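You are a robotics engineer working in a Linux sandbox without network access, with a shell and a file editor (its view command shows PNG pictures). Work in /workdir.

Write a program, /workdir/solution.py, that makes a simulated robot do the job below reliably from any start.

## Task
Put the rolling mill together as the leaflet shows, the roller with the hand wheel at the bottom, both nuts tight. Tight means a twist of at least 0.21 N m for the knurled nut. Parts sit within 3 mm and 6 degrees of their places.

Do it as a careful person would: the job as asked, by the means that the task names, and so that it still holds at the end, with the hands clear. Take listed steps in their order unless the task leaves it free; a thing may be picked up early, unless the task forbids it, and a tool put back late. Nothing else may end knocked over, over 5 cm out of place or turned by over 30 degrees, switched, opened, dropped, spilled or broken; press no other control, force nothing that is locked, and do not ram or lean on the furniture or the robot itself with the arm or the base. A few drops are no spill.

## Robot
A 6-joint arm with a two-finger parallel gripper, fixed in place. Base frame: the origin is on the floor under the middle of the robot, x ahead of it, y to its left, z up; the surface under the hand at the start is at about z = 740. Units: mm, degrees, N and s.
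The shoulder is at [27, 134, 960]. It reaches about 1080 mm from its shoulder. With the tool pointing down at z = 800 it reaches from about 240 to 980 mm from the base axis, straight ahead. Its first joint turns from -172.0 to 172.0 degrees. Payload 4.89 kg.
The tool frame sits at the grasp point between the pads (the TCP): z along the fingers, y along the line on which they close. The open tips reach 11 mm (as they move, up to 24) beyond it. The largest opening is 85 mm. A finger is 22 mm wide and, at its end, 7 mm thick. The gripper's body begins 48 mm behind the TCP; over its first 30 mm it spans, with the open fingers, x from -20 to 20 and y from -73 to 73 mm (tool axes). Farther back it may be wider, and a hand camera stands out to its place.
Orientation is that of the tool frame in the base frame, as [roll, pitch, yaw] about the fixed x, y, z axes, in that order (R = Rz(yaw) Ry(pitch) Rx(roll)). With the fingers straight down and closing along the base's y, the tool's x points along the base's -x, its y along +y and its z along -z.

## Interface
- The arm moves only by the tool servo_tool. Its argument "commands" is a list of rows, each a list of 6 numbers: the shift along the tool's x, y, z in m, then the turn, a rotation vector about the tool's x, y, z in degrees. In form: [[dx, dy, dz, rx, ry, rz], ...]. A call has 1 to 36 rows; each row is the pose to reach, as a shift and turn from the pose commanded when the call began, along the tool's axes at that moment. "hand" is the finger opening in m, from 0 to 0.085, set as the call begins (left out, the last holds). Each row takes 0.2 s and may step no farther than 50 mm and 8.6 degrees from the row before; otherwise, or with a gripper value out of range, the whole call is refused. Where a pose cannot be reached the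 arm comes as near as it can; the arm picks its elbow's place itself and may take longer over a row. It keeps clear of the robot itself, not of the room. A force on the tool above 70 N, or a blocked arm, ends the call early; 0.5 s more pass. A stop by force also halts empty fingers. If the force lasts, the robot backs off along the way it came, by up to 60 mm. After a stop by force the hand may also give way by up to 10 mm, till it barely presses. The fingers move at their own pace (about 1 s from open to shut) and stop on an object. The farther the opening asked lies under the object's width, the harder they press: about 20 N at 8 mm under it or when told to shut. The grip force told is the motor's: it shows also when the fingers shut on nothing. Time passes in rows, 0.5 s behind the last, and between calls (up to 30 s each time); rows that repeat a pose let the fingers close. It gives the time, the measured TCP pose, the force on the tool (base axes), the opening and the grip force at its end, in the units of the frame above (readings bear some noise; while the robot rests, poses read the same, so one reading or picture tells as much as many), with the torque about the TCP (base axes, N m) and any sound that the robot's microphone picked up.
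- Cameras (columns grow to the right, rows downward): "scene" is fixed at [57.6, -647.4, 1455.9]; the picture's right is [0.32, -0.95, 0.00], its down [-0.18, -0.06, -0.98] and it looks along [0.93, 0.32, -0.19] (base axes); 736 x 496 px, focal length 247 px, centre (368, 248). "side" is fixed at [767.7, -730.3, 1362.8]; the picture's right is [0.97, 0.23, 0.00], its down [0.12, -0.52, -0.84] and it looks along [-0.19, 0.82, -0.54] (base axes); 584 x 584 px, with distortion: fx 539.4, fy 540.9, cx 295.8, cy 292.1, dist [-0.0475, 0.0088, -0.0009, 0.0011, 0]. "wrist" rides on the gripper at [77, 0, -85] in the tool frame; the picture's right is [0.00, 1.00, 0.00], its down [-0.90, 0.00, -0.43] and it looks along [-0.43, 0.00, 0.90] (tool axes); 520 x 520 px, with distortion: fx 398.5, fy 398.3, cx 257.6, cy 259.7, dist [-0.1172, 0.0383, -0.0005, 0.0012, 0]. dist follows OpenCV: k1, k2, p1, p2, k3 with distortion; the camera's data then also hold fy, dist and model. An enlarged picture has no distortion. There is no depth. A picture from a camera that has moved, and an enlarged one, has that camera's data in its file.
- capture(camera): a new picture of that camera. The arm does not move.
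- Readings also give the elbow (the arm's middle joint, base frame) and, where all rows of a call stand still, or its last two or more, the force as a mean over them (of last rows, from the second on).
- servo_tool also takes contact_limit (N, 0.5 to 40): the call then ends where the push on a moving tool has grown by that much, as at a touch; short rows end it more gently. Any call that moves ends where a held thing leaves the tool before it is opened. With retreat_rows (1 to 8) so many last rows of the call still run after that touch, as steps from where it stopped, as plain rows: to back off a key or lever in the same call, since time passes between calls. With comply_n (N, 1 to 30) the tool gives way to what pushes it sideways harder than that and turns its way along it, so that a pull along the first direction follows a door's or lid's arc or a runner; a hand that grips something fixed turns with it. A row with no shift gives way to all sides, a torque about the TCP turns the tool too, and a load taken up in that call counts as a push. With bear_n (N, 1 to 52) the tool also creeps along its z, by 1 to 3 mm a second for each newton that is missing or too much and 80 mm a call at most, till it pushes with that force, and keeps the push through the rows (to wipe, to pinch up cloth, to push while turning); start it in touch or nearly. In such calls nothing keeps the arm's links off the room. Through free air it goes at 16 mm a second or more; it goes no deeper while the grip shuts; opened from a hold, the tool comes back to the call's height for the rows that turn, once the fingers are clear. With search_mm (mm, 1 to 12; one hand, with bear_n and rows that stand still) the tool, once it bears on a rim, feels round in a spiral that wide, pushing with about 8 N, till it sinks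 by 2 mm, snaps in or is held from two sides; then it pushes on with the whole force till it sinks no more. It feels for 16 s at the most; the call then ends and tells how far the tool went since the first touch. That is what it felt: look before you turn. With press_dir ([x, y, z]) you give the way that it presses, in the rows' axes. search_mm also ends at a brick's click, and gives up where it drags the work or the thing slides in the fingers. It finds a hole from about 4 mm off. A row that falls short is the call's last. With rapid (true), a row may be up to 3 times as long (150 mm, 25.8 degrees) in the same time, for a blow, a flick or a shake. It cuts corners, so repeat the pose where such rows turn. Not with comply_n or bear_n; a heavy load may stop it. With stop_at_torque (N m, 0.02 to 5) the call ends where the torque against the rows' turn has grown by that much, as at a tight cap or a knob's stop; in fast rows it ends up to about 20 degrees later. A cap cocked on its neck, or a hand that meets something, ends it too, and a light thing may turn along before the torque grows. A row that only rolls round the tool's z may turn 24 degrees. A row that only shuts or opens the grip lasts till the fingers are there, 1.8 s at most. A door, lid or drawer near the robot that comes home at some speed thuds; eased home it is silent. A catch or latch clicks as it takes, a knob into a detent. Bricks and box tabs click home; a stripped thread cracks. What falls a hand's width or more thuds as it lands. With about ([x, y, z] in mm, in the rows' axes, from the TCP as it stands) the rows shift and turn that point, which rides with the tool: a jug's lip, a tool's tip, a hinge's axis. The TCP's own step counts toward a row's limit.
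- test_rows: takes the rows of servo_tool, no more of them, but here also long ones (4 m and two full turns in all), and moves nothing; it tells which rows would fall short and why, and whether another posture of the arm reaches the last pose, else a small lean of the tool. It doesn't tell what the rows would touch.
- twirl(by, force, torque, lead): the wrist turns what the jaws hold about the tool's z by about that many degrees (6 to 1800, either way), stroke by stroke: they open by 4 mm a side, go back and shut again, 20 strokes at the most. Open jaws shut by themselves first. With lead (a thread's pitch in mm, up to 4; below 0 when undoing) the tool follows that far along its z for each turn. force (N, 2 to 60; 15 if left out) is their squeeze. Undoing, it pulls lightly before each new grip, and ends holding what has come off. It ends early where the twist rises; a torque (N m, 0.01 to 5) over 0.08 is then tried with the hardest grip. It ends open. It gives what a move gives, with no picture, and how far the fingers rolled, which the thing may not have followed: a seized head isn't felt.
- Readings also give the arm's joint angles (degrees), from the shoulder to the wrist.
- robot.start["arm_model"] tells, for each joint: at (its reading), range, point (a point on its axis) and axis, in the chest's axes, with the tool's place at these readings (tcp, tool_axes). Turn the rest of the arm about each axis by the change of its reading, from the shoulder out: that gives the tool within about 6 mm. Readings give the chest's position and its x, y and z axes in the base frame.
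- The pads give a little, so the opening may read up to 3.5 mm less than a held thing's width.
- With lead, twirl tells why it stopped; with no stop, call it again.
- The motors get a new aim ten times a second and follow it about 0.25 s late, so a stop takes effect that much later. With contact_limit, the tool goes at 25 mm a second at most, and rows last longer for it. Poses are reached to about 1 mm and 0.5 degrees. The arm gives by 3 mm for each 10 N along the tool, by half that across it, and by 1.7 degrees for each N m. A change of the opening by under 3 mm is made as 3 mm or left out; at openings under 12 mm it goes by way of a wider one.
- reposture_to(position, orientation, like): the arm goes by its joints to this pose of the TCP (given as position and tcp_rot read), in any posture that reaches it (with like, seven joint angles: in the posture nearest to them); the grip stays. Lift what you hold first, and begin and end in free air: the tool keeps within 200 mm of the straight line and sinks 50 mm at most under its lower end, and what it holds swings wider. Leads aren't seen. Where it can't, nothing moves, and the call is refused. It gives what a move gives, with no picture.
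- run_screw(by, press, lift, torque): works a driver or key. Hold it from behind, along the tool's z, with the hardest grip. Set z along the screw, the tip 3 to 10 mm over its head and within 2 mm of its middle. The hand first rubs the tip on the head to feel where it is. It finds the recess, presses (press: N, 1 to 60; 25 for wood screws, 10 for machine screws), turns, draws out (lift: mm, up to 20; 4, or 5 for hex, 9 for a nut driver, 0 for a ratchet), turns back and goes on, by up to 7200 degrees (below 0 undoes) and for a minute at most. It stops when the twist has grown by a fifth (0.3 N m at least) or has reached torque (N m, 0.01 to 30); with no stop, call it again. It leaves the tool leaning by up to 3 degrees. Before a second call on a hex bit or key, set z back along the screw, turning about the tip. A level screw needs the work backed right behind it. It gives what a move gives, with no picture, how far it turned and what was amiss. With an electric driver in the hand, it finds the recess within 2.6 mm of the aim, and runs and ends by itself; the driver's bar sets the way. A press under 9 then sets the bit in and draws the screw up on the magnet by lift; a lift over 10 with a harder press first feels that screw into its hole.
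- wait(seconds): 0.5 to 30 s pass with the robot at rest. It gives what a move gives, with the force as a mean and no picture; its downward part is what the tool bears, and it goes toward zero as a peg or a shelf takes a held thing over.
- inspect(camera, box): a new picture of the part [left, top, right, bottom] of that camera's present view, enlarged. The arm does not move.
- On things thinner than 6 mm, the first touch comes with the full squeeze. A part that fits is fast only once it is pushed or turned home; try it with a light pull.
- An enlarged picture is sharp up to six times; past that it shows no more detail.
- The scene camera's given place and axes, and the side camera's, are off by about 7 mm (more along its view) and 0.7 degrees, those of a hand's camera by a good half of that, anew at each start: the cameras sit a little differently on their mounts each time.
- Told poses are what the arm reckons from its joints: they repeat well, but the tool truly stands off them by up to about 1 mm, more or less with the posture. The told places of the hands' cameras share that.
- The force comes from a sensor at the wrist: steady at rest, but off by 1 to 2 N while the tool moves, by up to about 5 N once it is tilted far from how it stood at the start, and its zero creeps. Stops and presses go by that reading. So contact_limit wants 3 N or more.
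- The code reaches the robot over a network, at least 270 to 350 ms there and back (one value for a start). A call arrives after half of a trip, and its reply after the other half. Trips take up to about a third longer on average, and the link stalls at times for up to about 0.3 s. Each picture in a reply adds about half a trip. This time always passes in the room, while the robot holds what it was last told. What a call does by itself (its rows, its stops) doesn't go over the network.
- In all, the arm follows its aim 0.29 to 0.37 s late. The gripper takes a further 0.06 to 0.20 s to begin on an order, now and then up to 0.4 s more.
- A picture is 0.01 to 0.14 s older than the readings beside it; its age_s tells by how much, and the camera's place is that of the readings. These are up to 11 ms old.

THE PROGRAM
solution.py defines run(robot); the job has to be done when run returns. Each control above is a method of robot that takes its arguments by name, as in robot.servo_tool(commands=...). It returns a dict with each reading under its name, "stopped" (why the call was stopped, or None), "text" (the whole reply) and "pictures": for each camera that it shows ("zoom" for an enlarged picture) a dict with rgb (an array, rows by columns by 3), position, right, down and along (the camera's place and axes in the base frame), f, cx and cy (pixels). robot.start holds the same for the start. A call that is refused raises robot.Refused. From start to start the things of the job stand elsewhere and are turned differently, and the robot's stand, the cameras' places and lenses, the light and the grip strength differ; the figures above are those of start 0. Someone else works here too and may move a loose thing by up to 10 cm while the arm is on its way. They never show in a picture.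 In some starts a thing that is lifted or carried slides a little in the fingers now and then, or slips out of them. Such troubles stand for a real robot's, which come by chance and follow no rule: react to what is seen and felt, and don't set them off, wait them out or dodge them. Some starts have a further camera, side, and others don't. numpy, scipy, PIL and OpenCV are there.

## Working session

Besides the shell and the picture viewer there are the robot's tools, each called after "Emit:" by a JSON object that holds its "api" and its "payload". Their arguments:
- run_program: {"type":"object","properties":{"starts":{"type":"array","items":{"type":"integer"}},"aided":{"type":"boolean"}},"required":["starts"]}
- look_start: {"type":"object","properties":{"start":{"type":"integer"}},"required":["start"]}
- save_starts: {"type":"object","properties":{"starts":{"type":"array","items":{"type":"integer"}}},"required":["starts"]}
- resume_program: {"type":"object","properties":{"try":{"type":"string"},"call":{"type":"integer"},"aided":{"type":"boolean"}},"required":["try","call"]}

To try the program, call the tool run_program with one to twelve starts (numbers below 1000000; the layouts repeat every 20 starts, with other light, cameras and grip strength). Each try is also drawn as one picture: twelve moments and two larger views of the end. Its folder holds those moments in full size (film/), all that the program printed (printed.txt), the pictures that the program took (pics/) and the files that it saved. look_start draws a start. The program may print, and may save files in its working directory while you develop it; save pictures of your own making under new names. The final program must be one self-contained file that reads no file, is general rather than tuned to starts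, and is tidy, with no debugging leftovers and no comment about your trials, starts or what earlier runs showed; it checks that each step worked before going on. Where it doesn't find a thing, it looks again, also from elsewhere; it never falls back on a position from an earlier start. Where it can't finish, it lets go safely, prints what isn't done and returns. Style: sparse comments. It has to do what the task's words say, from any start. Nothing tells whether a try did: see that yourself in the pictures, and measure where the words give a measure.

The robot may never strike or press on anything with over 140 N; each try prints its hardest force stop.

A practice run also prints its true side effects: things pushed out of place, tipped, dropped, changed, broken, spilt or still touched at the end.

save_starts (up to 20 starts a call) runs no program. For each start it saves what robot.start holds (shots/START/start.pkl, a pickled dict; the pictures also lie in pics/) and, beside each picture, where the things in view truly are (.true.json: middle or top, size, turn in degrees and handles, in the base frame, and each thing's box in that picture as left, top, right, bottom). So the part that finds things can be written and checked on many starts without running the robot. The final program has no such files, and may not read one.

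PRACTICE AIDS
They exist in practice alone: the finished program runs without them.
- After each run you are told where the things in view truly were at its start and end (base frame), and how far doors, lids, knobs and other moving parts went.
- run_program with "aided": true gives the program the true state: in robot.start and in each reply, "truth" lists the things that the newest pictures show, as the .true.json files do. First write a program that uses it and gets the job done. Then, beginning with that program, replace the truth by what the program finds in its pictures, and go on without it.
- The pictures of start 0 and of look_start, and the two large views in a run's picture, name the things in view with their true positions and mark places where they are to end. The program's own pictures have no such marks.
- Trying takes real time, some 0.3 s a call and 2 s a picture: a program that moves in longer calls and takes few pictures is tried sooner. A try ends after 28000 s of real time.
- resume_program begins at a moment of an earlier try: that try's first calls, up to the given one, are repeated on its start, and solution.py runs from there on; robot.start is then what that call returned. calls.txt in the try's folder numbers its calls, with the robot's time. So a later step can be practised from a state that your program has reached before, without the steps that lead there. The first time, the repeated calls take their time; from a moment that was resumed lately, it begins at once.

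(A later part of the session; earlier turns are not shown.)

```bash
cd /workdir; cat src/h_grips.py src/i_job.py wrap.py
```

```text
# ---------------------------------------------------------------- choosing grips

ALONG_X, ALONG_Y, ALONG_Z = turn(Z, 90), EYE, turn(X, 90)
STANDOFF = 55


class Grip:
    """The tool's pose on a part. The jaws close along `line`; their tips reach `depth` past `centre`."""

    def __init__(self, line, width, depth, lean=0, roll=0, centre=(0, 0, 0), cost=0):
        self.width, self.cost = width, cost
        self.tool = shift(centre) @ line @ turn(Y, 180 + lean) @ turn(Z, roll) @ shift(0, 0, depth - fingertip(width))


def grips(line, width, depths, leans=(0,), rolls=(0, 180), centre=(0, 0, 0)):
    return [Grip(line, width, depth, lean, roll, centre, 12 * rank)
            for rank, depth in enumerate(depths) for lean in leans for roll in rolls]


def block_grips(height):
    return [grip for line, width in ((ALONG_X, 20.8), (ALONG_Y, 32), (ALONG_Z, height))
            for grip in grips(line, width, (5, 2, -1), range(0, 360, 15))]


# Grips with which a part can go into the mill, and all that serve to set it down another way.
FITTING = {SADDLE: grips(ALONG_X, 20.8, (3, 1)), SPRING: grips(ALONG_X, 20.8, (-3, -6)),
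           PRESSURE: grips(ALONG_X, 20.8, (-1.5,)), PLAIN: grips(ALONG_Y, 32, (9, 6), centre=8 * X),
           PATTERN: grips(ALONG_Y, 32, (9, 6)), YOKE: grips(ALONG_Y, 54, (5, 3)),
           NUT: grips(ALONG_Y, 27.7, (4.5,), rolls=range(0, 360, 45), centre=1.75 * Z),
           FEED: grips(ALONG_X, 60, (4, 2, 0), (-20,), (0,))}
HANDLING = {SADDLE: block_grips(18), SPRING: block_grips(33), PRESSURE: block_grips(20),
            NUT: grips(ALONG_Y, 27.7, (5, 2, 0), range(0, 360, 15), centre=1.75 * Z),
            PLAIN: grips(ALONG_Y, 32, (9, 5), (-30, -15, 0, 15, 30), centre=8 * X),
            PATTERN: grips(ALONG_Y, 32, (9, 5), (-30, -15, 0, 15, 30)),
            YOKE: grips(ALONG_Y, 54, (3, 0), (-40, -20, 0, 20, 40)),
            FEED: grips(ALONG_Y, 36, (2, 0), (-40, -20, 0, 20, 40)) + grips(ALONG_X, 60, (2, 0), (-40, -20, 0, 20, 40))}


class Plan:
    """How to take a part; with `rest`, it is to be set down in that attitude and taken anew."""

    def __init__(self, grip, twin, opening, rest=None):
        self.grip, self.twin, self.opening, self.rest = grip, twin, opening, rest


def lean_of(T):
    return angle(T[:3, 2], -Z)


def room_to_take(room, thing, T, width, opening):
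    """The hand's clearance on its way in and as it closes; below zero if the arm cannot do it."""
    back = T @ shift(-STANDOFF * Z)
    if not all(room.arm_fits(joints(S)) for S in (T, back, shift(40 * Z) @ T)):
        return -1
    least = 4
    for S, jaws in [(T, width), (T, opening)] + [(T @ shift(-d * Z), opening) for d in (12, 30, STANDOFF)]:
        least = room.room_for(S, jaws, least, ignore=[thing]) if least > 0 else least
    return least


def cheapest(room, thing, options):
    """Of (cost, grip, twin, rest) options, the best that has room, counting a tight squeeze as a cost."""
    best, plan = np.inf, None
    for cost, grip, twin, rest in sorted(options, key=lambda option: option[0]):
        for margin, extra in ((16, 0), (8, 15)):
            if cost + extra < best:
                clear = room_to_take(room, thing, thing.T @ twin @ grip.tool, grip.width, grip.width + margin)
                if clear >= 1.5 and cost + extra + 10 * (4 - clear) < best:
                    best, plan = cost + extra + 10 * (4 - clear), Plan(grip, twin, grip.width + margin, rest)
    return plan


def plan_fitting(room, q, thing, goal):
    options = []
    for grip in FITTING[thing.kind]:
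        end = joints(goal @ grip.tool)
        if not room.arm_fits(end) or joints(shift(110 * Z) @ goal @ grip.tool) is None:
            continue
        for twin in thing.kind.twins:
            T = thing.T @ twin @ grip.tool
            start = joints(T) if lean_of(T) < 50 else None
            if start is not None:
                travel = effort(q, start) + effort(start, end) + 2 * abs(end[5])
                options.append((grip.cost + lean_of(T) + 0.05 * travel, grip, twin, None))
    return cheapest(room, thing, options)


def plan_turning(room, q, thing):
    """A grip with which the part can be set down as nearly upright as possible."""
    kind = thing.kind
    for rest in kind.rests:
        options = []
        for grip, twin in itertools.product(HANDLING[kind], kind.twins):
            T, down = thing.T @ twin @ grip.tool, rest @ grip.tool
            leans = np.array([lean_of(T), lean_of(down)])
            start = joints(T) if leans.max() < 66 else None
            if start is None:
                continue
            tips = apply(down, hand_shape(2 * round(grip.width / 2)).corners)[:, 2].min()
            spare = tips - apply(rest, kind.shape.corners)[:, 2].min()
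            if spare > 1.5:
                cost = grip.cost + np.linalg.norm(leans) + 10 * max(0, 3 - spare) + 0.05 * effort(q, start)
                options.append((cost + 40 * (min(T[2, 0], down[2, 0]) < -0.3), grip, twin, rest))
        plan = cheapest(room, thing, options)
        if plan:
            return plan
    return None


def free_place(room, q, kind, rest, held, opening):
    """A pose on the board, well away from all else, in which the hand can leave the part that it holds."""
    F, lying = room.mill, shift(-apply(rest, kind.shape.corners)[:, 2].min() * Z) @ rest
    points = apply(F, box(range(-130, 281, 20), range(-150, 61, 20), [12]))
    space = np.min([shape.distance(apply(inv(T), points)) for shape, T in room.shapes()], axis=0)
    merit = np.minimum(space, 75) - 0.1 * np.maximum(np.hypot(*points[:, :2].T) - 650, 0)
    for point in points[np.argsort(-merit)[:40]]:
        poses = [shift(point - 12 * Z) @ turn(Z, yaw) @ lying for yaw in range(0, 360, 20)]
        reached = [(T, joints(T @ inv(held))) for T in poses]
        for T, there in sorted((r for r in reached if r[1] is not None), key=lambda r: effort(q, r[1])):
            tool, raised = T @ inv(held), shift(15 * Z)
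            if (room.arm_fits(there) and joints(tool @ shift(-STANDOFF * Z)) is not None
                    and room.room_for(raised @ tool, opening, 14, (kind.shape, held)) >= 14):
                return T
    return None


# ---------------------------------------------------------------- the job

SQUEEZE = 14
# How far above its place a part begins to be a close fit.
ENTRY = {SADDLE: 72, SPRING: 54, PRESSURE: 21, PLAIN: 17, PATTERN: 17, YOKE: 17.1, NUT: 7.1, FEED: 6.6}


class Job:
    def __init__(self, robot):
        self.arm, self.room = Arm(robot), Room()
        self.scout = Scout(self.arm, self.room)
        self.part = self.held = self.width = None

    def load(self):
        return self.part.kind.shape, self.held

    def holding(self):
        return self.width - 5 < self.arm.opening < self.width + 2.5

    def carry(self, path, **options):
        """Moves the part that is held; returns whether the move ran to its end."""
        done = self.arm.move(path, **options)
        if not self.holding():
            raise Trouble(f'the {self.part.kind.name} slipped out of the fingers')
        return done

    def carry_to(self, T):
        path = self.room.route(self.arm.T, self.arm.q, T, self.width, self.load())
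        if path is None or not self.carry(path, stride=30):
            raise Trouble(f'there is no free way for the {self.part.kind.name}')

    def let_go(self, margin=8):
        """Opens a little and draws back; the part is noted where it is left."""
        arm, part = self.arm, self.part
        part.T = arm.T @ self.held
        arm.set_opening(min(self.width + margin, 85))
        self.room.things.append(part)
        self.part = None
        self.draw_back()

    def draw_back(self):
        arm = self.arm
        way = next((d for d in range(STANDOFF, 130, 10)
                    if self.room.room_for(arm.T @ shift(-d * Z), 85, 8) >= 8), STANDOFF)
        arm.move([arm.T @ shift(-12 * Z), arm.T @ shift(-way * Z)], stride=20)

    def approach(self, thing, goal):
        """Brings the open hand before a part and looks at it from there, until the plan suits what is seen."""
        arm, room = self.arm, self.room
        for _ in range(4):
            plan = plan_fitting(room, arm.q, thing, goal) or plan_turning(room, arm.q, thing)
            if plan is None:
                raise Trouble(f'the hand has no room to take the {thing.kind.name}')
            before = thing.T @ plan.twin @ plan.grip.tool
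            if not self.scout.go(before @ shift(-STANDOFF * Z), plan.opening):
                raise Trouble(f'there is no free way to the {thing.kind.name}')
            if not self.scout.refresh(thing):
                room.things.remove(thing)
                self.lost_at = thing.at
                raise Trouble(f'the {thing.kind.name} is no longer where it was')
            T = thing.T @ plan.twin @ plan.grip.tool
            if np.all(np.less(gap(T, before), (10, 15))) and room_to_take(room, thing, T, plan.grip.width, plan.opening) > 0:
                return plan
        raise Trouble(f'the pose of the {thing.kind.name} is unclear')

    def take(self, thing, plan):
        arm, kind = self.arm, thing.kind
        T = thing.T @ plan.twin @ plan.grip.tool
        arm.move([T @ shift(-40 * Z)], stride=15)
        if not arm.move(line(arm.T, T @ shift(-6 * Z), 5) + line(T @ shift(-6 * Z), T, 2), contact_limit=6):
            if gap(arm.T, T)[0] > 3.5:
                self.draw_back()
                raise Trouble(f'the fingers met something on their way to the {kind.name}')
            arm.move([arm.T @ shift(-1.5 * Z)])
        self.width = plan.grip.width
        arm.set_opening(self.width - SQUEEZE)
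        if not self.holding():
            arm.set_opening(plan.opening)
            self.draw_back()
            raise Trouble(f'the fingers did not close on the {kind.name}')
        self.room.things.remove(thing)
        self.part, self.held = thing, inv(arm.T) @ thing.T @ plan.twin
        self.carry(line(arm.T, shift(8 * Z) @ arm.T, 4) + [shift(40 * Z) @ arm.T], stride=16)

    def sight_part(self, view):
        """Finds how the part sits between the pads."""
        kind, tool = self.part.kind, view.told @ inv(CAMERA)
        T, blockers = tool @ self.held, self.room.shapes()
        closing = np.abs(self.held[1, :3]) > 0.7
        slack = kind.slack(1, 1) * np.r_[np.where(closing, 1, 6), np.where(closing, 15, 2)]
        steps = np.arange(-9, 9.1, 1.5)
        poses = [[T @ turn(self.held[1, :3], a)] for a in range(-36, 37, 4)]
        guesses = search(kind, view, poses, box(steps, [0], steps) @ tool[:3, :3].T, 1.5, 4,
                         edge_maps(view, 1.5 / view.scale(T[:3, 3]), [view.hand]))
        T, share = best_fit(kind, view, [T] + guesses, (2.5, 1.5, 1, 0.6, 0.5), slack, blockers)
        if share < 0.6 * kind.sure:
            raise Trouble(f'the {kind.name} is not seen in the hand')
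        self.held = kind.nearest(inv(tool) @ T, self.held)

    def look_at_part(self, radius):
        return self.arm.look((self.arm.T @ self.held)[:3, 3], radius)

    def set_down(self, rest):
        arm, kind = self.arm, self.part.kind
        T = free_place(self.room, arm.q, kind, rest, self.held, self.width + 12)
        if T is None:
            raise Trouble(f'there is no free place for the {kind.name}')
        self.carry_to(shift(30 * Z) @ T @ inv(self.held))
        self.sight_part(self.look_at_part(kind.shape.radius + 12))
        tool = T @ inv(self.held)
        self.carry([shift(15 * Z) @ tool], stride=10)
        self.carry(line(arm.T, shift(4 * Z) @ tool, 4) + line(shift(4 * Z) @ tool, shift(-2 * Z) @ tool, 1),
                   contact_limit=4)
        self.let_go(12)

    def fetch(self, kind, place):
        """Ends with a part in the hand, held so that it can go to its place."""
        room = self.room
        for _ in range(4):
            if not any(t.kind is kind for t in room.loose()):
                self.scout.survey([kind], self.lost_at)
            things = [t for t in room.loose() if t.kind is kind]
            if not things:
                raise Trouble(f'no {kind.name} was found')
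            thing = min(things, key=lambda t: np.linalg.norm(t.at - (room.mill @ place)[:3, 3]))
            plan = self.approach(thing, room.mill @ place)
            self.take(thing, plan)
            if plan.rest is None:
                return
            self.set_down(plan.rest)
        raise Trouble(f'the {kind.name} could not be turned upright')

    def tool_for(self, place, height):
        return self.room.mill @ shift(height * Z) @ place @ inv(self.held)

    def aim(self, place, height):
        """Lines the part up over its place, by pictures that show both it and the frame."""
        kind = self.part.kind
        for _ in range(4):
            view = self.look_at_part(kind.shape.radius + 40)
            self.sight_part(view)
            if not self.scout.refit_mill(view, 3, [(kind.shape, self.arm.T @ self.held)]):
                raise Trouble('the mill frame is not where it was')
            tool = self.tool_for(place, height)
            miss = np.abs(apply(inv(self.room.mill) @ tool @ self.held, kind.shape.corners)
                          - apply(inv(self.room.mill) @ self.arm.T @ self.held, kind.shape.corners)).max(0)
            self.carry([tool], stride=10, rest=2)
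            if miss[:2].max() < 0.5 and miss[2] < 2:
                return

    def lowest(self, place):
        """How far above its place the part still is when the hand can go no lower."""
        return next((h + 0.5 for h in np.arange(30, -0.1, -0.5)
                     if self.room.room_for(self.tool_for(place, h), self.width + 2, 1.5) < 1.5), 0)

    def lower(self, place, end):
        """Lowers the part until it touches; returns how high above its place it then is."""
        entry = ENTRY[self.part.kind]
        now = (inv(self.room.mill @ place) @ self.arm.T @ self.held)[2, 3]
        heights = []
        while now > end:
            now = max(end, now - (4 if end + 7 < now < entry - 3 else 1))
            heights.append(now)
        self.carry([self.tool_for(place, h) for h in heights], contact_limit=7)
        return (inv(self.room.mill @ place) @ self.arm.T @ self.held)[2, 3]

    def insert(self, place):
        kind = self.part.kind
        entry = ENTRY[kind]
        before = shift(0, -35, entry + 10) if kind is FEED else shift((130 - place[2, 3] - kind.shape.low[2]) * Z)
        self.carry_to(self.tool_for(before @ place, 0))
        for _ in range(3):
            self.aim(place, entry + 3)
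            end = self.lowest(place) or -1.5
            height = self.lower(place, end)
            if height < max(end, 0) + 2.5 or kind is NUT and height < entry + 1.5:
                return
            self.carry([self.tool_for(place, entry + 5)], stride=10)
        raise Trouble(f'the {kind.name} does not go in')

    def screw(self, place):
        arm = self.arm
        for _ in range(4):
            arm.T = arm.read(arm.robot.twirl(by=1800, force=20, torque=0.33, lead=1))
            if arm.reply['stopped']:
                break

    def check(self, thing, place):
        """Looks whether a part sits in its place; if so, it now belongs to the mill."""
        room, kind = self.room, thing.kind
        thing.T = room.mill @ place
        view = self.arm.look(thing.at, kind.shape.radius + 40)
        self.scout.refit_mill(view)
        T, share = fit(kind.shape, room.mill @ place, [view], (2.5, 1.5, 1, 0.6), kind.slack(2, 3), room.shapes(thing))
        thing.place = place
        return T, share

    def step(self, kind, place):
        self.lost_at = None
        for _ in range(3):
            try:
                self.fetch(kind, place)
                thing = self.part
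                self.insert(place)
                if kind is NUT:
                    self.screw(place)
                self.let_go()
                self.check(thing, place)
                return
            except Trouble as trouble:
                print(trouble)
                if self.part:
                    raise
        raise Trouble(f'the {kind.name} is not in its place')


def run(robot):
    job = Job(robot)
    job.scout.find_mill()
    job.scout.survey({kind for kind, _ in STEPS})
    for kind, place in STEPS:
        job.step(kind, shift(place))


# ---- development logging
import pickle, time, traceback
_log=open('log.txt','w'); _S={'robot':None,'n':0,'views':{}, 'job':None,'t0':time.time()}
np.set_printoptions(precision=2,suppress=True,linewidth=200)
def L(*a):
    print(*a,file=_log); _log.flush()
class _Robot:
    def __init__(s,r): s._r=r; s.start=r.start
    def __getattr__(s,n):
        f=getattr(s._r,n)
        def call(**k):
            r=f(**k); _S['n']+=1; _S['reply']=r
            if n!='inspect':
                o={a:b for a,b in k.items() if a!='commands'}
                L(f"  [{_S['n']}] {n} {len(k.get('commands',[]))} {o} t={r['time']:.0f} p={r['position']} F={r['contact_force']} op={r['opening']} g={r['grasp_force']}",('STOP '+str(r['stopped'])) if r['stopped'] else '', r['text'] if n=='twirl' else '', r.get('sound') or '')
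            return r
        return call
def _draw(view,items,name):
    im=np.clip(255*(view.rgb[:,:,::-1]/255.)**(1/1.3),0,255).astype(np.uint8).copy()
    for shape,T,bl in items:
        m=Matches(view,shape,T,0.8,bl)
        if not m.count: continue
        for (u,v),w,o in zip(view.project(apply(T,m.p)),m.weight,m.offset):
            cv2.circle(im,(int(u*16),int(v*16)),12,(0,255,0) if w>0.2 and abs(o)<max(0.35,0.8*m.mm) else (255,0,255),-1,cv2.LINE_AA,4)
    cv2.imwrite(name+'.jpg',im)
_look=Arm.look
def look(s,*a,**k):
    v=_look(s,*a,**k); v.n=_S['n']; v.fits={}; _flush(); _S['view']=v
    j=_S['job']; p=dict(_S['reply']['pictures']['zoom']); p['rgb']=cv2.imencode('.png',p['rgb'])[1]
    v.rec=dict(pic=p,mount=s.mount,opening=s.opening,things=[(t.kind.name,t.T,t.place) for t in j.room.things],mill=j.room.mill,held=j.held,part=j.part and j.part.kind.name,truth=_S['reply'].get('truth'),hue=j.scout.board_hue)
    pickle.dump(v.rec,open(f'v{v.n:03d}.pkl','wb'))
    return v
Arm.look=look
def _flush():
    v=_S.get('view')
    if v is not None: _draw(v,[f[1:] for f in v.fits.values()],f'o{v.n:03d}')
_fit=fit
def fit(shape,T,views,reaches=(4,2.5,1.5,.8,.6),slack=(30,)*6,blockers=(),anchor=None):
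    T,s=_fit(shape,T,views,reaches,slack,blockers,anchor); v=views[0]
    if s>v.fits.get(id(shape),(0,))[0]: v.fits[id(shape)]=(s,shape,T,blockers)
    return T,s
_names={id(k.shape):k.name for k in globals().copy().values() if isinstance(k,Kind)}
def _shares():
    v=_S['view']; return f'v{v.n} '+' '.join(f'{_names[i]}={f[0]:.2f}' for i,f in v.fits.items())
def _rel(T): return untwist(inv(_S['job'].room.mill)@T)
def _hook(cls,name,after):
    f=getattr(cls,name)
    def g(s,*a,**k):
        try: r=f(s,*a,**k)
        except Trouble as e:
            L(f'{name}: TROUBLE {e}',_shares()); raise
        L(f'{name}:',*after(s,r,*a,**k)); return r
    setattr(cls,name,g)
_hook(Scout,'calibrate',lambda s,r,v:(r,untwist(s.arm.mount),_shares()))
_hook(Scout,'refit_mill',lambda s,r,*a:(r,untwist(s.room.mill),_shares()))
_hook(Scout,'find_leaflet',lambda s,r:(_rel(s.room.things[-1].T),s.board_hue,_shares()))
_hook(Scout,'identify',lambda s,r,k,at:(r,_rel(shift(at))[:3],_shares()))
_hook(Scout,'survey',lambda s,r,*a:(r,*[f'\n    {t.kind.name} {_rel(t.T)[:3]} tilt {angle(t.kind.nearest(t.T,EYE)[:3,2],Z):.0f}' for t in s.room.loose()]))
_hook(Scout,'refresh',lambda s,r,t:(r,_rel(t.T),_shares()))
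_hook(Job,'approach',lambda s,r,t,g:(t.kind.name,'direct' if r.rest is None else f'rest {untwist(r.rest)[3:]}',f'w={r.grip.width} open={r.opening} cost={r.grip.cost} lean={lean_of(t.T@r.twin@r.grip.tool):.0f}'))
_hook(Job,'take',lambda s,r,*a:(untwist(s.held),_S['reply']['torque']))
_hook(Job,'sight_part',lambda s,r,v:(untwist(s.held),_shares()))
_hook(Job,'aim',lambda s,r,p,h:(_rel(s.arm.T@s.held),))
_hook(Job,'lower',lambda s,r,p,e:(f'end {e:.1f} got {r:.1f}',))
_hook(Job,'check',lambda s,r,t,p:(t.kind.name,untwist(inv(s.room.mill@p)@r[0]),_shares(),f"real {time.time()-_S['t0']:.0f}"))
_init=Job.__init__
def init(s,r): _init(s,r); _S['job']=s
Job.__init__=init
_run=run
def run(robot):
    try: _run(_Robot(robot))
    except Exception: L(traceback.format_exc()); print(traceback.format_exc()[-300:])
    _flush()
```

```bash
cd /workdir; ls runs; ls runs/008_start3 | grep -v '^[vo][0-9]' ; cat runs/008_start3/printed.txt | head -20; grep -v '^  \[' runs/008_start3/log.txt | cut -c1-170 | head -150
```

```text
002_start1
003_start1
004_start1
005_start1
006_start102
006_start111
007_start100
007_start101
007_start103
007_start104
007_start105
007_start106
007_start107
007_start108
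007_start109
007_start110
007_start111
007_start112
008_start0
008_start3
calls.txt
film
film.png
log.txt
pics
printed.txt
solution.py
calibrate: True [-1.26  1.36  4.01  0.24 -0.2  -0.01] v2 finger pads=0.77
refit_mill: True [640.64 118.81 748.94   0.06   0.08 -45.01] v3 mill frame=0.75
find_leaflet: [ 61.7  153.73  -8.95   0.01  -0.     0.97] [0.09 0.23] v5 leaflet=0.82
identify: False [  -8.84 -149.73   16.56] v8 feed table=0.32
identify: False [ 43.64 121.19  15.32] v9 feed table=0.29
identify: True [108.56  36.89   8.16] v10 knurled nut=0.38 bronze saddle=0.95
identify: False [-154.92   62.78    7.72] v11 knurled nut=0.37 pressure block=0.36
identify: True [193.39 -51.56   8.34] v12 spring block=0.94
identify: True [ -10.38 -135.75    8.05] v13 knurled nut=0.33 bronze saddle=0.79 pressure block=0.82
identify: True [229.76  40.58   8.35] v14 knurled nut=0.39 bronze saddle=0.77 pressure block=0.89
identify: False [236.77 -82.22   8.43] v15 knurled nut=0.42 bronze saddle=0.39
identify: True [ 45.69 112.59   8.02] v16 spring block=0.88
identify: True [  77.08 -137.07    8.19] v17 knurled nut=0.72
identify: True [ 254.73 -170.86    8.5 ] v18 knurled nut=0.82
identify: True [-209.59   52.77   30.62] v21 plain roller=0.63
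identify: True [-210.05  -29.79   29.34] v22 pattern roller=0.88
identify: True [-189.76 -114.93   15.17] v23 yoke=0.95
identify: False [-181.67 -257.5    22.3 ] v24 feed table=0.37
identify: True [254.49 -95.66  11.24] v27 feed table=0.93
identify: True [ 319.89 -132.29    8.59] v28 bronze saddle=0.85
survey: True 
    bronze saddle [111.73  35.63  10.22] tilt 0 
    spring block [193.35 -54.15  16.33] tilt 0 
    pressure block [  -7.74 -139.76    8.12] tilt 1 
    pressure block [234.61  39.13   9.33] tilt 0 
    spring block [ 48.79 112.49  11.55] tilt 22 
    knurled nut [  79.14 -141.25    7.36] tilt 1 
    knurled nut [ 257.74 -171.95    8.49] tilt 0 
    plain roller [-209.88   55.15   30.9 ] tilt 0 
    pattern roller [-209.88  -29.88   30.67] tilt 0 
    yoke [-189.87 -115.11   15.03] tilt 0 
    feed table [260.87 -95.4   10.46] tilt 4 
    bronze saddle [ 321.5  -134.98    8.45] tilt 1
refresh: True [112.86  36.1    9.74  -0.5   -0.01 140.26] v30 bronze saddle=0.96
approach: bronze saddle direct w=20.8 open=36.8 cost=0 lean=0
take: [  -0.     -0.     21.02  127.28 -127.28   -0.  ] [0.03, 0.23, -0.01]
sight_part: [  -0.55    0.04   20.92 -127.04  127.27   -0.18] v37 bronze saddle=0.91
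refit_mill: True [640.79 118.22 748.86  -0.07   0.1  -45.  ] v37 bronze saddle=0.91 mill frame=0.78
sight_part: [  -0.58    0.07   20.89 -127.04  127.22   -0.59] v39 bronze saddle=0.90
refit_mill: True [640.79 118.19 748.76  -0.17   0.11 -45.01] v39 bronze saddle=0.90 mill frame=0.81
sight_part: [  -0.58    0.07   20.88 -127.11  127.28   -0.63] v41 bronze saddle=0.91
refit_mill: True [640.95 117.98 748.89  -0.16   0.1  -45.  ] v41 bronze saddle=0.91 mill frame=0.80
aim: [-42.   0. 114.   0.  -0.  -0.]
lower: end 13.0 got 13.0
refit_mill: True [641.25 118.14 748.59  -0.13   0.03 -44.93] v46 mill frame=0.88
check: bronze saddle [ 0.11 -0.05  0.16  0.15 -0.03  0.36] v46 mill frame=0.88 bronze saddle=0.93 real 410
refresh: True [ 321.1  -135.63    9.     -0.21   -0.21 -176.04] v48 bronze saddle=0.96
approach: bronze saddle direct w=20.8 open=36.8 cost=0 lean=0
take: [  -0.      0.     21.02  127.28 -127.28   -0.  ] [0.02, 0.06, -0.02]
sight_part: [   0.48    0.04   20.65  127.05 -127.46    0.53] v54 bronze saddle=0.88
refit_mill: True [640.69 117.94 748.78  -0.12   0.09 -44.88] v54 bronze saddle=0.88 mill frame=0.74
sight_part: [   0.39    0.03   20.63 -126.84  127.58   -0.45] v56 bronze saddle=0.87
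refit_mill: True [640.66 117.97 748.64  -0.11   0.1  -44.84] v56 bronze saddle=0.87 mill frame=0.77
aim: [ 42.   0. 114.   0.  -0.   0.]
lower: end 13.0 got 13.0
refit_mill: True [640.87 118.26 748.55  -0.12   0.09 -44.94] v61 mill frame=0.90
check: bronze saddle [ 0.46  0.11  0.2   0.27  0.03 -0.31] v61 mill frame=0.90 bronze saddle=0.91 real 547
refresh: True [-208.72   55.58   29.81    0.14   -0.65   -0.11] v63 plain roller=0.63
approach: plain roller direct w=32 open=48 cost=0 lean=1
take: [   8.      0.     14.29   -0.   -180.     -0.  ] [0.12, 0.1, -0.02]
sight_part: [   8.91    0.03   11.99    0.08 -179.19   -0.  ] v69 plain roller=0.83
refit_mill: True [641.22 118.64 749.51   0.08   0.05 -45.  ] v69 plain roller=0.83 mill frame=0.79
sight_part: [   8.87    0.03   12.11    0.   -179.21    0.  ] v71 plain roller=0.89
refit_mill: True [641.28 118.16 749.04   0.1    0.05 -45.  ] v71 plain roller=0.89 mill frame=0.79
sight_part: [   8.85    0.03   12.1     0.   -179.25    0.  ] v73 plain roller=0.88
refit_mill: True [641.46 118.27 749.26   0.11   0.   -44.98] v73 plain roller=0.88 mill frame=0.80
aim: [-0.  -0.  67.6 -0.   0.  -0. ]
lower: end -1.5 got -1.5
refit_mill: True [641.31 118.37 749.3    0.1    0.03 -45.01] v78 mill frame=0.75
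check: plain roller [ 0.36 -0.11 -0.46  0.   -0.06  0.13] v78 mill frame=0.75 plain roller=0.68 real 676
refresh: True [ 48.6  112.06  11.53   5.25  30.45 158.23] v80 spring block=0.91
approach: spring block rest [0. 0. 0.] w=20.8 open=36.8 cost=0 lean=7
take: [   0.     -0.     19.02 -119.27 -119.27   15.7 ] [0.1, 0.03, -0.01]
sight_part: [  -0.01   -0.01   19.07 -119.26 -119.02   15.59] v86 spring block=0.88
refresh: True [192.86 -54.24  16.86  -0.08  -0.13 101.97] v92 spring block=0.94
approach: spring block direct w=20.8 open=36.8 cost=0 lean=0
take: [   0.     -0.     27.02  127.28 -127.28   -0.  ] [0.05, 0.13, 0.01]
sight_part: [  -0.77   -0.1    27.75 -127.27  127.08   -0.22] v98 spring block=0.91
refit_mill: True [640.81 117.92 748.75  -0.14   0.12 -44.96] v98 spring block=0.91 mill frame=0.79
sight_part: [  -0.79   -0.05   27.76  127.34 -127.07   -0.1 ] v100 spring block=0.91
refit_mill: True [640.9  118.04 748.7   -0.11   0.12 -45.  ] v100 spring block=0.91 mill frame=0.83
aim: [-42.    0.  121.5  -0.   -0.   -0. ]
lower: end -1.5 got -1.5
refit_mill: True [640.87 118.01 748.53  -0.2    0.04 -45.02] v105 mill frame=0.89
check: spring block [ 0.15 -0.29  0.36  0.23  0.22  0.34] v105 mill frame=0.89 spring block=0.94 real 958
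refresh: True [ 169.96 -149.2    16.32    0.19   -0.11  165.17] v107 spring block=0.96
approach: spring block direct w=20.8 open=36.8 cost=0 lean=0
take: [  -0.      0.     27.02  127.28 -127.28   -0.  ] [-0.04, 0.01, -0.01]
sight_part: [  -0.03   -0.02   27.34  126.93 -127.43   -0.63] v113 spring block=0.89
refit_mill: True [640.77 117.92 748.79  -0.12   0.11 -44.98] v113 spring block=0.89 mill frame=0.77
sight_part: [   0.14   -0.12   27.18  127.31 -127.17   -0.67] v115 spring block=0.89
refit_mill: True [640.72 118.16 748.82  -0.07   0.09 -44.88] v115 spring block=0.89 mill frame=0.79
sight_part: [   0.04   -0.13   27.26  127.44 -127.06   -0.69] v117 spring block=0.89
refit_mill: True [640.92 118.02 748.76  -0.1    0.1  -44.86] v117 spring block=0.89 mill frame=0.81
sight_part: [  -0.12   -0.13   27.43 -127.53  127.      0.68] v119 spring block=0.88
refit_mill: True [640.82 118.23 748.8   -0.06   0.11 -44.88] v119 spring block=0.88 mill frame=0.82
aim: [ 42.    0.  121.5   0.   -0.   -0. ]
lower: end -1.5 got -1.5
refit_mill: True [640.76 118.21 748.85  -0.14   0.14 -44.94] v124 mill frame=0.89
check: spring block [-0.11 -0.38  0.35 -0.09 -0.57  0.18] v124 mill frame=0.89 spring block=0.89 real 1106
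refresh: True [-210.    -29.14   30.74    0.05   -0.28  179.94] v126 pattern roller=0.83
approach: pattern roller direct w=32 open=48 cost=0 lean=0
take: [  -0.     -0.     14.29   -0.   -180.     -0.  ] [0.01, 0.12, -0.01]
sight_part: [ -0.22   0.04  13.78   0.14 179.67  -0.  ] v132 pattern roller=0.78
refit_mill: True [641.18 118.65 749.46   0.08   0.05 -44.99] v132 pattern roller=0.78 mill frame=0.77
sight_part: [ -0.21   0.02  13.72   0.25 179.62   0.  ] v134 pattern roller=0.90
refit_mill: True [641.48 118.38 749.22   0.14   0.06 -45.01] v134 pattern roller=0.90 mill frame=0.76
sight_part: [ -0.2    0.02  13.71   0.26 179.62   0.  ] v136 pattern roller=0.90
refit_mill: True [641.41 118.26 749.34   0.12   0.04 -45.02] v136 pattern roller=0.90 mill frame=0.77
aim: [  0.    0.  100.6  -0.    0.    0. ]
lower: end -1.5 got -1.5
refit_mill: True [641.2  118.41 749.38   0.08   0.11 -45.  ] v141 mill frame=0.74
check: pattern roller [ 0.24 -0.15  0.07  0.   -0.36  0.03] v141 mill frame=0.74 pattern roller=0.78 real 1202
refresh: True [  -7.91 -139.05    9.7     0.03    0.21  -80.07] v143 pressure block=0.93
approach: pressure block direct w=20.8 open=36.8 cost=0 lean=0
take: [  -0.      0.     25.52 -127.28  127.28    0.  ] [0.09, 0.06, -0.02]
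sight_part: [  -0.21   -0.07   25.71  126.97 -126.5    -1.02] v149 pressure block=0.90
refit_mill: True [640.95 117.85 748.9    0.     0.02 -45.02] v149 pressure block=0.90 mill frame=0.85
sight_part: [  -0.08   -0.11   25.78 -127.2   126.77   -0.75] v151 pressure block=0.87
refit_mill: True [641.04 117.98 749.38  -0.04  -0.01 -45.04] v151 pressure block=0.87 mill frame=0.87
sight_part: [  -0.37   -0.06   26.01  126.85 -126.64   -1.11] v153 pressure block=0.90
refit_mill: True [641.05 117.87 749.37  -0.02  -0.01 -45.04] v153 pressure block=0.90 mill frame=0.86
sight_part: [  -0.02   -0.1    25.68 -127.14  126.73   -0.73] v155 pressure block=0.86
refit_mill: True [640.96 118.14 749.2   -0.02  -0.04 -45.02] v155 pressure block=0.86 mill frame=0.86
aim: [-42.   0. 115.   0.  -0.   0.]
lower: end 5.5 got 5.5
refit_mill: True [640.98 117.98 749.14  -0.1   -0.03 -44.98] v160 mill frame=0.86
check: pressure block [ 0.2   0.54 -0.25  0.05  0.13  0.1 ] v160 mill frame=0.86 pressure block=0.96 real 1329
refresh: True [233.84  39.46   9.52   0.26  -0.03 137.24] v162 pressure block=0.95
approach: pressure block direct w=20.8 open=36.8 cost=0 lean=0
take: [  -0.      0.     25.52  127.28 -127.28   -0.  ] [0.01, 0.16, -0.01]
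sight_part: [  -0.47   -0.04   26.14  126.64 -126.55   -1.55] v168 pressure block=0.94
refit_mill: True [640.68 118.12 748.93  -0.02   0.05 -44.91] v168 pressure block=0.94 mill frame=0.81
sight_part: [  -0.41   -0.02   26.05  126.56 -126.53   -1.43] v170 pressure block=0.90
refit_mill: True [640.68 118.09 749.03   0.01   0.09 -44.88] v170 pressure block=0.90 mill frame=0.81
sight_part: [  -0.41   -0.02   26.06  126.57 -126.5    -1.54] v172 pressure block=0.91
refit_mill: True [640.93 118.19 749.18  -0.     0.09 -44.9 ] v172 pressure block=0.91 mill frame=0.82
aim: [ 42.   0. 115.  -0.   0.  -0.]
lower: end 5.5 got 5.5
refit_mill: True [640.78 118.26 748.98  -0.06   0.13 -44.99] v177 mill frame=0.86
check: pressure block [ 0.01  0.63 -0.51  0.08 -0.    0.72] v177 mill frame=0.86 pressure block=0.93 real 1437
refresh: True [-189.97 -114.74   14.97    0.07    0.06    0.01] v179 yoke=0.98
approach: yoke direct w=54 open=70 cost=0 lean=0
take: [   0.      0.     15.15   -0.   -180.     -0.  ] [0.06, 0.05, -0.01]
sight_part: [ -0.03   0.01  15.65  -0.02 179.67   0.03] v185 yoke=0.95
refit_mill: True [641.12 118.75 749.33  -0.01   0.05 -45.1 ] v185 yoke=0.95 mill frame=0.81
sight_part: [  0.    -0.    15.6    0.01 179.71   0.04] v187 yoke=0.94
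refit_mill: True [641.12 118.44 749.38   0.01   0.03 -45.1 ] v187 yoke=0.94 mill frame=0.81
aim: [  0.    0.  127.1   0.    0.   -0. ]
lower: end -1.5 got -1.5
```

View /workdir/start0/pics/000_side.png

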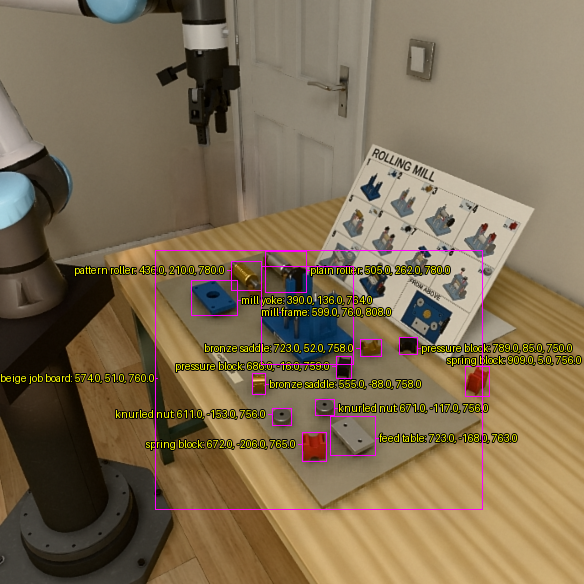

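```bash
cd /workdir; sed -n '/^check: yoke/,$p' runs/008_start3/log.txt | cut -c1-420 | head -70; cat dev.py ds.py tools.py | head -80
```

```text
check: yoke [-0.2   0.23 -0.34 -0.03  0.28 -0.36] v192 mill frame=0.79 yoke=0.87 real 1541
  [193] servo_tool 7 {'hand': 0.0437} t=398 p=[597.5, -37.4, 832.3] F=[1.4, -0.1, -0.4] op=43.7 g=0.1   
refresh: True [  79.33 -141.51    8.     -0.68    0.08 -159.9 ] v194 knurled nut=0.82
approach: knurled nut direct w=27.7 open=43.7 cost=0 lean=1
  [195] servo_tool 2 {} t=401 p=[598.8, -36.8, 817.8] F=[0.1, 0.2, 0.3] op=43.7 g=0.1   
  [196] servo_tool 12 {'contact_limit': 6} t=404 p=[598.3, -37.0, 778.2] F=[0.4, -0.3, 0.4] op=43.7 g=0.0   
  [197] servo_tool 1 {'hand': 0.013699999999999999} t=406 p=[598.3, -37.0, 778.3] F=[0.4, -0.6, 0.7] op=27.3 g=41.6   
  [198] servo_tool 5 {} t=408 p=[598.1, -37.0, 818.6] F=[0.7, 0.6, -0.6] op=27.3 g=41.9   
take: [   0.      0.     20.88   68.88 -166.3     0.  ] [-0.08, 0.09, 0.0]
  [199] servo_tool 15 {} t=412 p=[624.9, 163.0, 907.1] F=[0.5, 0.2, -0.5] op=27.3 g=41.9   
sight_part: [  0.08  -0.01  20.93 -68.76 165.99  -0.55] v200 knurled nut=0.90
refit_mill: True [640.95 118.21 749.16   0.03   0.02 -44.87] v200 knurled nut=0.90 mill frame=0.71
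  [201] servo_tool 3 {} t=414 p=[625.7, 161.5, 899.9] F=[0.7, -0.7, -0.5] op=27.3 g=41.7   
sight_part: [  0.19   0.03  20.82 -68.84 166.2   -0.87] v202 knurled nut=0.91
refit_mill: True [641.02 118.41 749.27   0.03   0.02 -44.86] v202 knurled nut=0.91 mill frame=0.70
  [203] servo_tool 3 {} t=417 p=[625.7, 161.4, 900.0] F=[0.8, -0.7, -0.3] op=27.3 g=41.9   
aim: [-42.   19.  129.6   0.    0.    0. ]
  [204] servo_tool 13 {'contact_limit': 7} t=419 p=[625.6, 161.5, 896.2] F=[0.4, -0.3, 0.5] op=27.3 g=41.9 STOP stopped in row 5: the force on the tool changed by as much as was asked; the commanded pose now lies on the row's line, as far along as the tool got  
lower: end -1.5 got 6.6
  [205] twirl 0 {'by': 1800, 'force': 20, 'torque': 0.33, 'lead': 1} t=486 p=[625.8, 161.4, 894.1] F=[0.8, -1.0, 0.0] op=41.3 g=0.0  time: 485.6
position: [625.8, 161.4, 894.1]
tcp_rot: [-179.3, 0.1, 29.7]
contact_force: [0.8, -1.0, 0.0]
mean force: [0.79, -1.17, 0.03]
torque: [0.14, 0.1, -0.01]
opening: 41.3
grasp_force: 0.0
joint angles: [2.5, 20.7, 0.0, 103.6, 123.8, 89.4, 152.8]
elbow: [209.9, 14.1, 1358.1]
chest position: [0.1, -0.1, 960.0]
chest axes: [[1.0, 0.0, 0.0], [0.0, 1.0, 0.0], [0.0, 0.0, 1.0]]
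fingers rolled: 1050.0
strokes: 7 
  [206] twirl 0 {'by': 1800, 'force': 20, 'torque': 0.33, 'lead': 1} t=550 p=[625.8, 161.8, 893.6] F=[0.4, -0.1, -0.1] op=41.3 g=0.1  time: 549.7
position: [625.8, 161.8, 893.6]
tcp_rot: [179.6, 0.0, 29.5]
contact_force: [0.4, -0.1, -0.1]
mean force: [0.31, 0.02, 0.01]
torque: [0.02, 0.04, 0.0]
opening: 41.3
grasp_force: 0.1
joint angles: [3.0, 20.6, 0.0, 103.9, 124.8, 90.4, 153.4]
elbow: [208.9, 15.0, 1358.0]
chest position: [0.1, -0.1, 960.0]
chest axes: [[1.0, 0.0, 0.0], [0.0, 1.0, 0.0], [0.0, 0.0, 1.0]]
fingers rolled: 900.0
strokes: 6 
  [207] twirl 0 {'by': 1800, 'force': 20, 'torque': 0.33, 'lead': 1} t=585 p=[625.7, 161.6, 893.3] F=[0.6, -0.9, 0.1] op=41.3 g=0.1 STOP the twist at the wrist rose to the torque asked for time: 584.8
position: [625.7, 161.6, 893.3]
tcp_rot: [-179.8, 0.1, 159.5]
contact_force: [0.6, -0.9, 0.1]
mean force: [0.6, -0.65, 0.16]
torque: [0.14, 0.08, -0.01]
opening: 41.3
grasp_force: 0.1
joint angles: [2.9, 20.7, 0.0, 103.9, 124.6, 90.2, 23.3]
elbow: [208.9, 14.1, 1358.0]
chest position: [0.1, -0.1, 960.0]
chest axes: [[1.0, 0.0, 0.0], [0.0, 1.0, 0.0], [0.0, 0.0, 1.0]]
fingers rolled: 202.0
strokes: 4
stopped: the twist at the wrist rose to the torque asked for 
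  [208] servo_tool 1 {'hand': 0.0357} t=586 p=[625.7, 161.6, 893.3] F=[0.5, -0.8, 0.3] op=36.3 g=0.0   
  [209] servo_tool 5 {} t=588 p=[625.4, 161.5, 947.9] F=[0.2, 0.3, -0.9] op=36.3 g=0.2   
refit_mill: True [640.79 118.68 749.5    0.04  -0.03 -45.  ] v210 mill frame=0.82
check: knurled nut [-0.11 -0.07  0.51  0.07  0.4   0.  ] v210 mill frame=0.82 knurled nut=0.75 real 2562
  [211] servo_tool 11 {'hand': 0.0437} t=592 p=[700.3, -184.7, 832.7] F=[0.1, -0.7, 0.1] op=44.5 g=0.1   
refresh: True [ 259.25 -172.12    6.56    8.87    2.26 -164.75] v212 knurled nut=0.67
approach: knurled nut direct w=27.7 open=43.7 cost=0 lean=6
  [213] servo_tool 3 {} t=595 p=[697.5, -183.1, 816.4] F=[0.7, -0.1, 0.0] op=44.5 g=0.0   
import pickle, json, glob, time, cv2, numpy as np
from core import *
from tools import mont
np.set_printoptions(precision=2,suppress=True,linewidth=170)
def draw(view,items,scale=1,reach=0.8,gain=1.0):
    im=np.clip(255*(view.rgb[:,:,::-1]/255.)**(1/gain),0,255).astype(np.uint8)
    im=cv2.resize(im,None,fx=scale,fy=scale,interpolation=cv2.INTER_CUBIC)
    for it in items:
        shape,T=it[:2]
        m=Matches(view,shape,T,reach,it[2] if len(it)>2 else ())
        if not m.count: continue
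        uv=view.project(apply(T,m.p))
        for (u,v),w,o in zip(uv,m.weight,m.offset):
            col=(0,255,0) if w>0.2 and abs(o)<max(0.35,0.8*m.mm) else (255,0,255)
            cv2.circle(im,(int(((u+.5)*scale-.5)*16),int(((v+.5)*scale-.5)*16)),14,col,-1,cv2.LINE_AA,4)
    return im
def loadpic(base):
    d=json.load(open(base+'.json')); d['rgb']=cv2.imread(base+'.png')[:,:,::-1].copy(); return d

from scipy.spatial import cKDTree
def dimfit(build,P,free,T,pics,mount,fitmount=True,reaches=(3,2,1.5,1,.8,.6,.5,.5),groups=None,arm=(0.35,0.05),inhand=False,blockers=None,fixT=False,creases=0.3):
    P=dict(P); groups=groups or list(range(len(pics))); G=max(groups)+1
    E=[np.eye(4) for _ in range(G)]; views=[View(p) for p in pics]; nP=len(free); P0=dict(P)
    for reach in reaches:
        S=build(P); D=[]
        for k in free:
            S2=build(dict(P,**{k:P[k]+2e-3}))
            _,j=cKDTree(np.c_[S2.p,S2.n1+S2.n2]).query(np.c_[S.p,S.n1+S.n2]); d=(S2.p[j]-S.p)/2e-3; d[np.abs(d).max(1)>4]=0; D.append(d)
        D=np.array(D).reshape(nP,len(S.p),3)
        for v,g in zip(views,groups): v.camera=v.told@E[g]@mount
        ms=[Matches(v,S,T,reach,blockers(v) if blockers else ()) for v in views]
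        n=nP+12+6*G; x=np.zeros(n)
        for it in range(4):
            H=np.zeros((n,n)); b=np.zeros(n)
            pri=np.r_[np.full(nP,3.),np.full(6,1e-4 if fixT else 50.),[5,5,5,.6,.6,.6] if fitmount else [1e-4]*6,np.tile([arm[0]]*3+[arm[1]]*3,G)]
            cur=np.r_[[P[k]-P0[k] for k in free],np.zeros(6),untwist(mount) if fitmount else np.zeros(6),np.hstack([untwist(e) for e in E])]
            H+=np.diag(1/pri**2); b+=(cur+x)/pri**2
            for m,g in zip(ms,groups):
                if not m.count: continue
                C=inv(m.view.camera)@T; q=apply(C,m.p); k=m.mm*m.view.f/q[:,2:]; nc=m.line*k; no=nc@C[:3,:3]
                J=np.zeros((m.count,n)); J[:,:nP]=np.einsum('pnk,nk->np',D[:,m.index],no)
                J[:,nP:nP+6]=np.c_[no,np.radians(np.cross(m.p,no))]
                Jc=-np.c_[nc,np.radians(np.cross(q,nc))]; J[:,nP+6:nP+12]=Jc; J[:,nP+12+6*g:nP+18+6*g]=Jc
                r=m.misses(C)+J@x; sp=max(.35*reach,.5*m.mm); w=m.weight/(1+(r/sp)**2)**2/(2*sp)**2*np.where(m.rim,1,creases)
                H+=J.T@(J*w[:,None]); b+=J.T@(r*w)
            x-=np.linalg.solve(H,b)
        for i,k in enumerate(free): P[k]+=x[i]
        T=T@twist(x[nP:nP+6]); mount=mount@twist(x[nP+6:nP+12]); E=[e@twist(x[nP+12+6*g:nP+18+6*g]) for g,e in enumerate(E)]
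    sd=np.sqrt(np.diag(np.linalg.inv(H)))
    print({k:f'{P[k]:.2f}±{s:.2f}' for k,s in zip(free,sd)}); print('mount',untwist(mount),sd[nP+6:nP+12]); print('T',untwist(T)); print('E',np.array([untwist(e) for e in E]).tolist() if 0 else np.abs([untwist(e) for e in E]).max(0))
    for v,g in zip(views,groups): v.camera=v.told@E[g]@mount
    return P,T,mount,views,build(P)
from dev import *
import os
def load(n):
    d=sorted(glob.glob(f'/workdir/runs/*_start{n}/log.pkl'))[-1]
    return pickle.load(open(d,'rb'))
import sys, cv2, numpy as np
def mont(files,out,n=3,size=None,rot=False):
    ims=[]
    for f in files:
        im=cv2.imread(f) if isinstance(f,str) else f
        if rot: im=im[::-1,::-1]
        s=size or max(im.shape[:2])
        k=s/max(im.shape[:2])
        im=cv2.resize(im,None,fx=k,fy=k,interpolation=cv2.INTER_CUBIC if k>1 else cv2.INTER_AREA)
        c=np.zeros((s,s,3),np.uint8); c[:im.shape[0],:im.shape[1]]=im[:s,:s]
        if isinstance(f,str): cv2.putText(c,f.split('/')[-1][:-4],(4,14),0,0.5,(0,255,255),1)
        ims.append(c)
    while len(ims)%n: ims.append(np.zeros_like(ims[0]))
    cv2.imwrite(out,np.vstack([np.hstack(ims[i:i+n]) for i in range(0,len(ims),n)]))
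if __name__=='__main__':
    mont(sys.argv[4:],sys.argv[1],int(sys.argv[2]),int(sys.argv[3]))
```

```bash
cd /workdir; tail -12 runs/008_start0/log.txt | cut -c1-220; grep -n -B8 'left the tool' runs/008_start0/log.txt | cut -c1-200; python3 tools.py tmp/m.png 3 420 runs/008_start3/o046.jpg runs/008_start3/o105.jpg runs/008_start3/o218.jpg runs/008_start3/o141.jpg runs/008_start3/o241.jpg runs/008_start3/o003.jpg
```

```text
    self.insert(place)
    ~~~~~~~~~~~^^^^^^^
  File "solution.py", line 1202, in insert
    self.carry_to(self.tool_for(before @ place, 0))
    ~~~~~~~~~~~~~^^^^^^^^^^^^^^^^^^^^^^^^^^^^^^^^^^
  File "solution.py", line 1060, in carry_to
    if path is None or not self.carry(path, stride=30):
                           ~~~~~~~~~~^^^^^^^^^^^^^^^^^
  File "solution.py", line 1055, in carry
    raise Trouble(f'the {self.part.kind.name} slipped out of the fingers')
<run_path>.Trouble: the pressure block slipped out of the fingers

231-  [172] servo_tool 15 {'hand': 0.0368} t=370 p=[478.6, -1.7, 839.8] F=[-0.4, -0.6, 0.1] op=36.4 g=0.0   
232-refresh: True [ -30.29 -149.52   10.06    0.64    0.19  164.74] v173 pressure block=0.92
233-approach: pressure block direct w=20.8 open=36.8 cost=0 lean=0
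234-  [174] servo_tool 3 {} t=373 p=[479.5, -1.5, 824.4] F=[-0.1, -0.6, 0.4] op=36.4 g=0.2   
235-  [175] servo_tool 11 {'contact_limit': 6} t=376 p=[479.8, -1.5, 785.1] F=[0.2, -0.8, 0.1] op=36.4 g=0.0   
236-  [176] servo_tool 1 {'hand': 0.0068000000000000005} t=378 p=[479.9, -1.5, 785.1] F=[0.2, -1.1, 0.0] op=20.8 g=19.8   
237-  [177] servo_tool 5 {} t=380 p=[479.7, -1.7, 824.8] F=[0.1, -0.2, -1.0] op=20.8 g=20.1   
238-take: [   0.     -0.     25.52 -127.28  127.28    0.  ] [0.0, 0.06, -0.04]
239:  [178] servo_tool 11 {} t=382 p=[575.1, 20.0, 891.9] F=[-0.1, -0.7, -0.1] op=7.2 g=0.0 STOP stopped in row 6: the held thing left the tool; the commanded pose is now the measured one  
```

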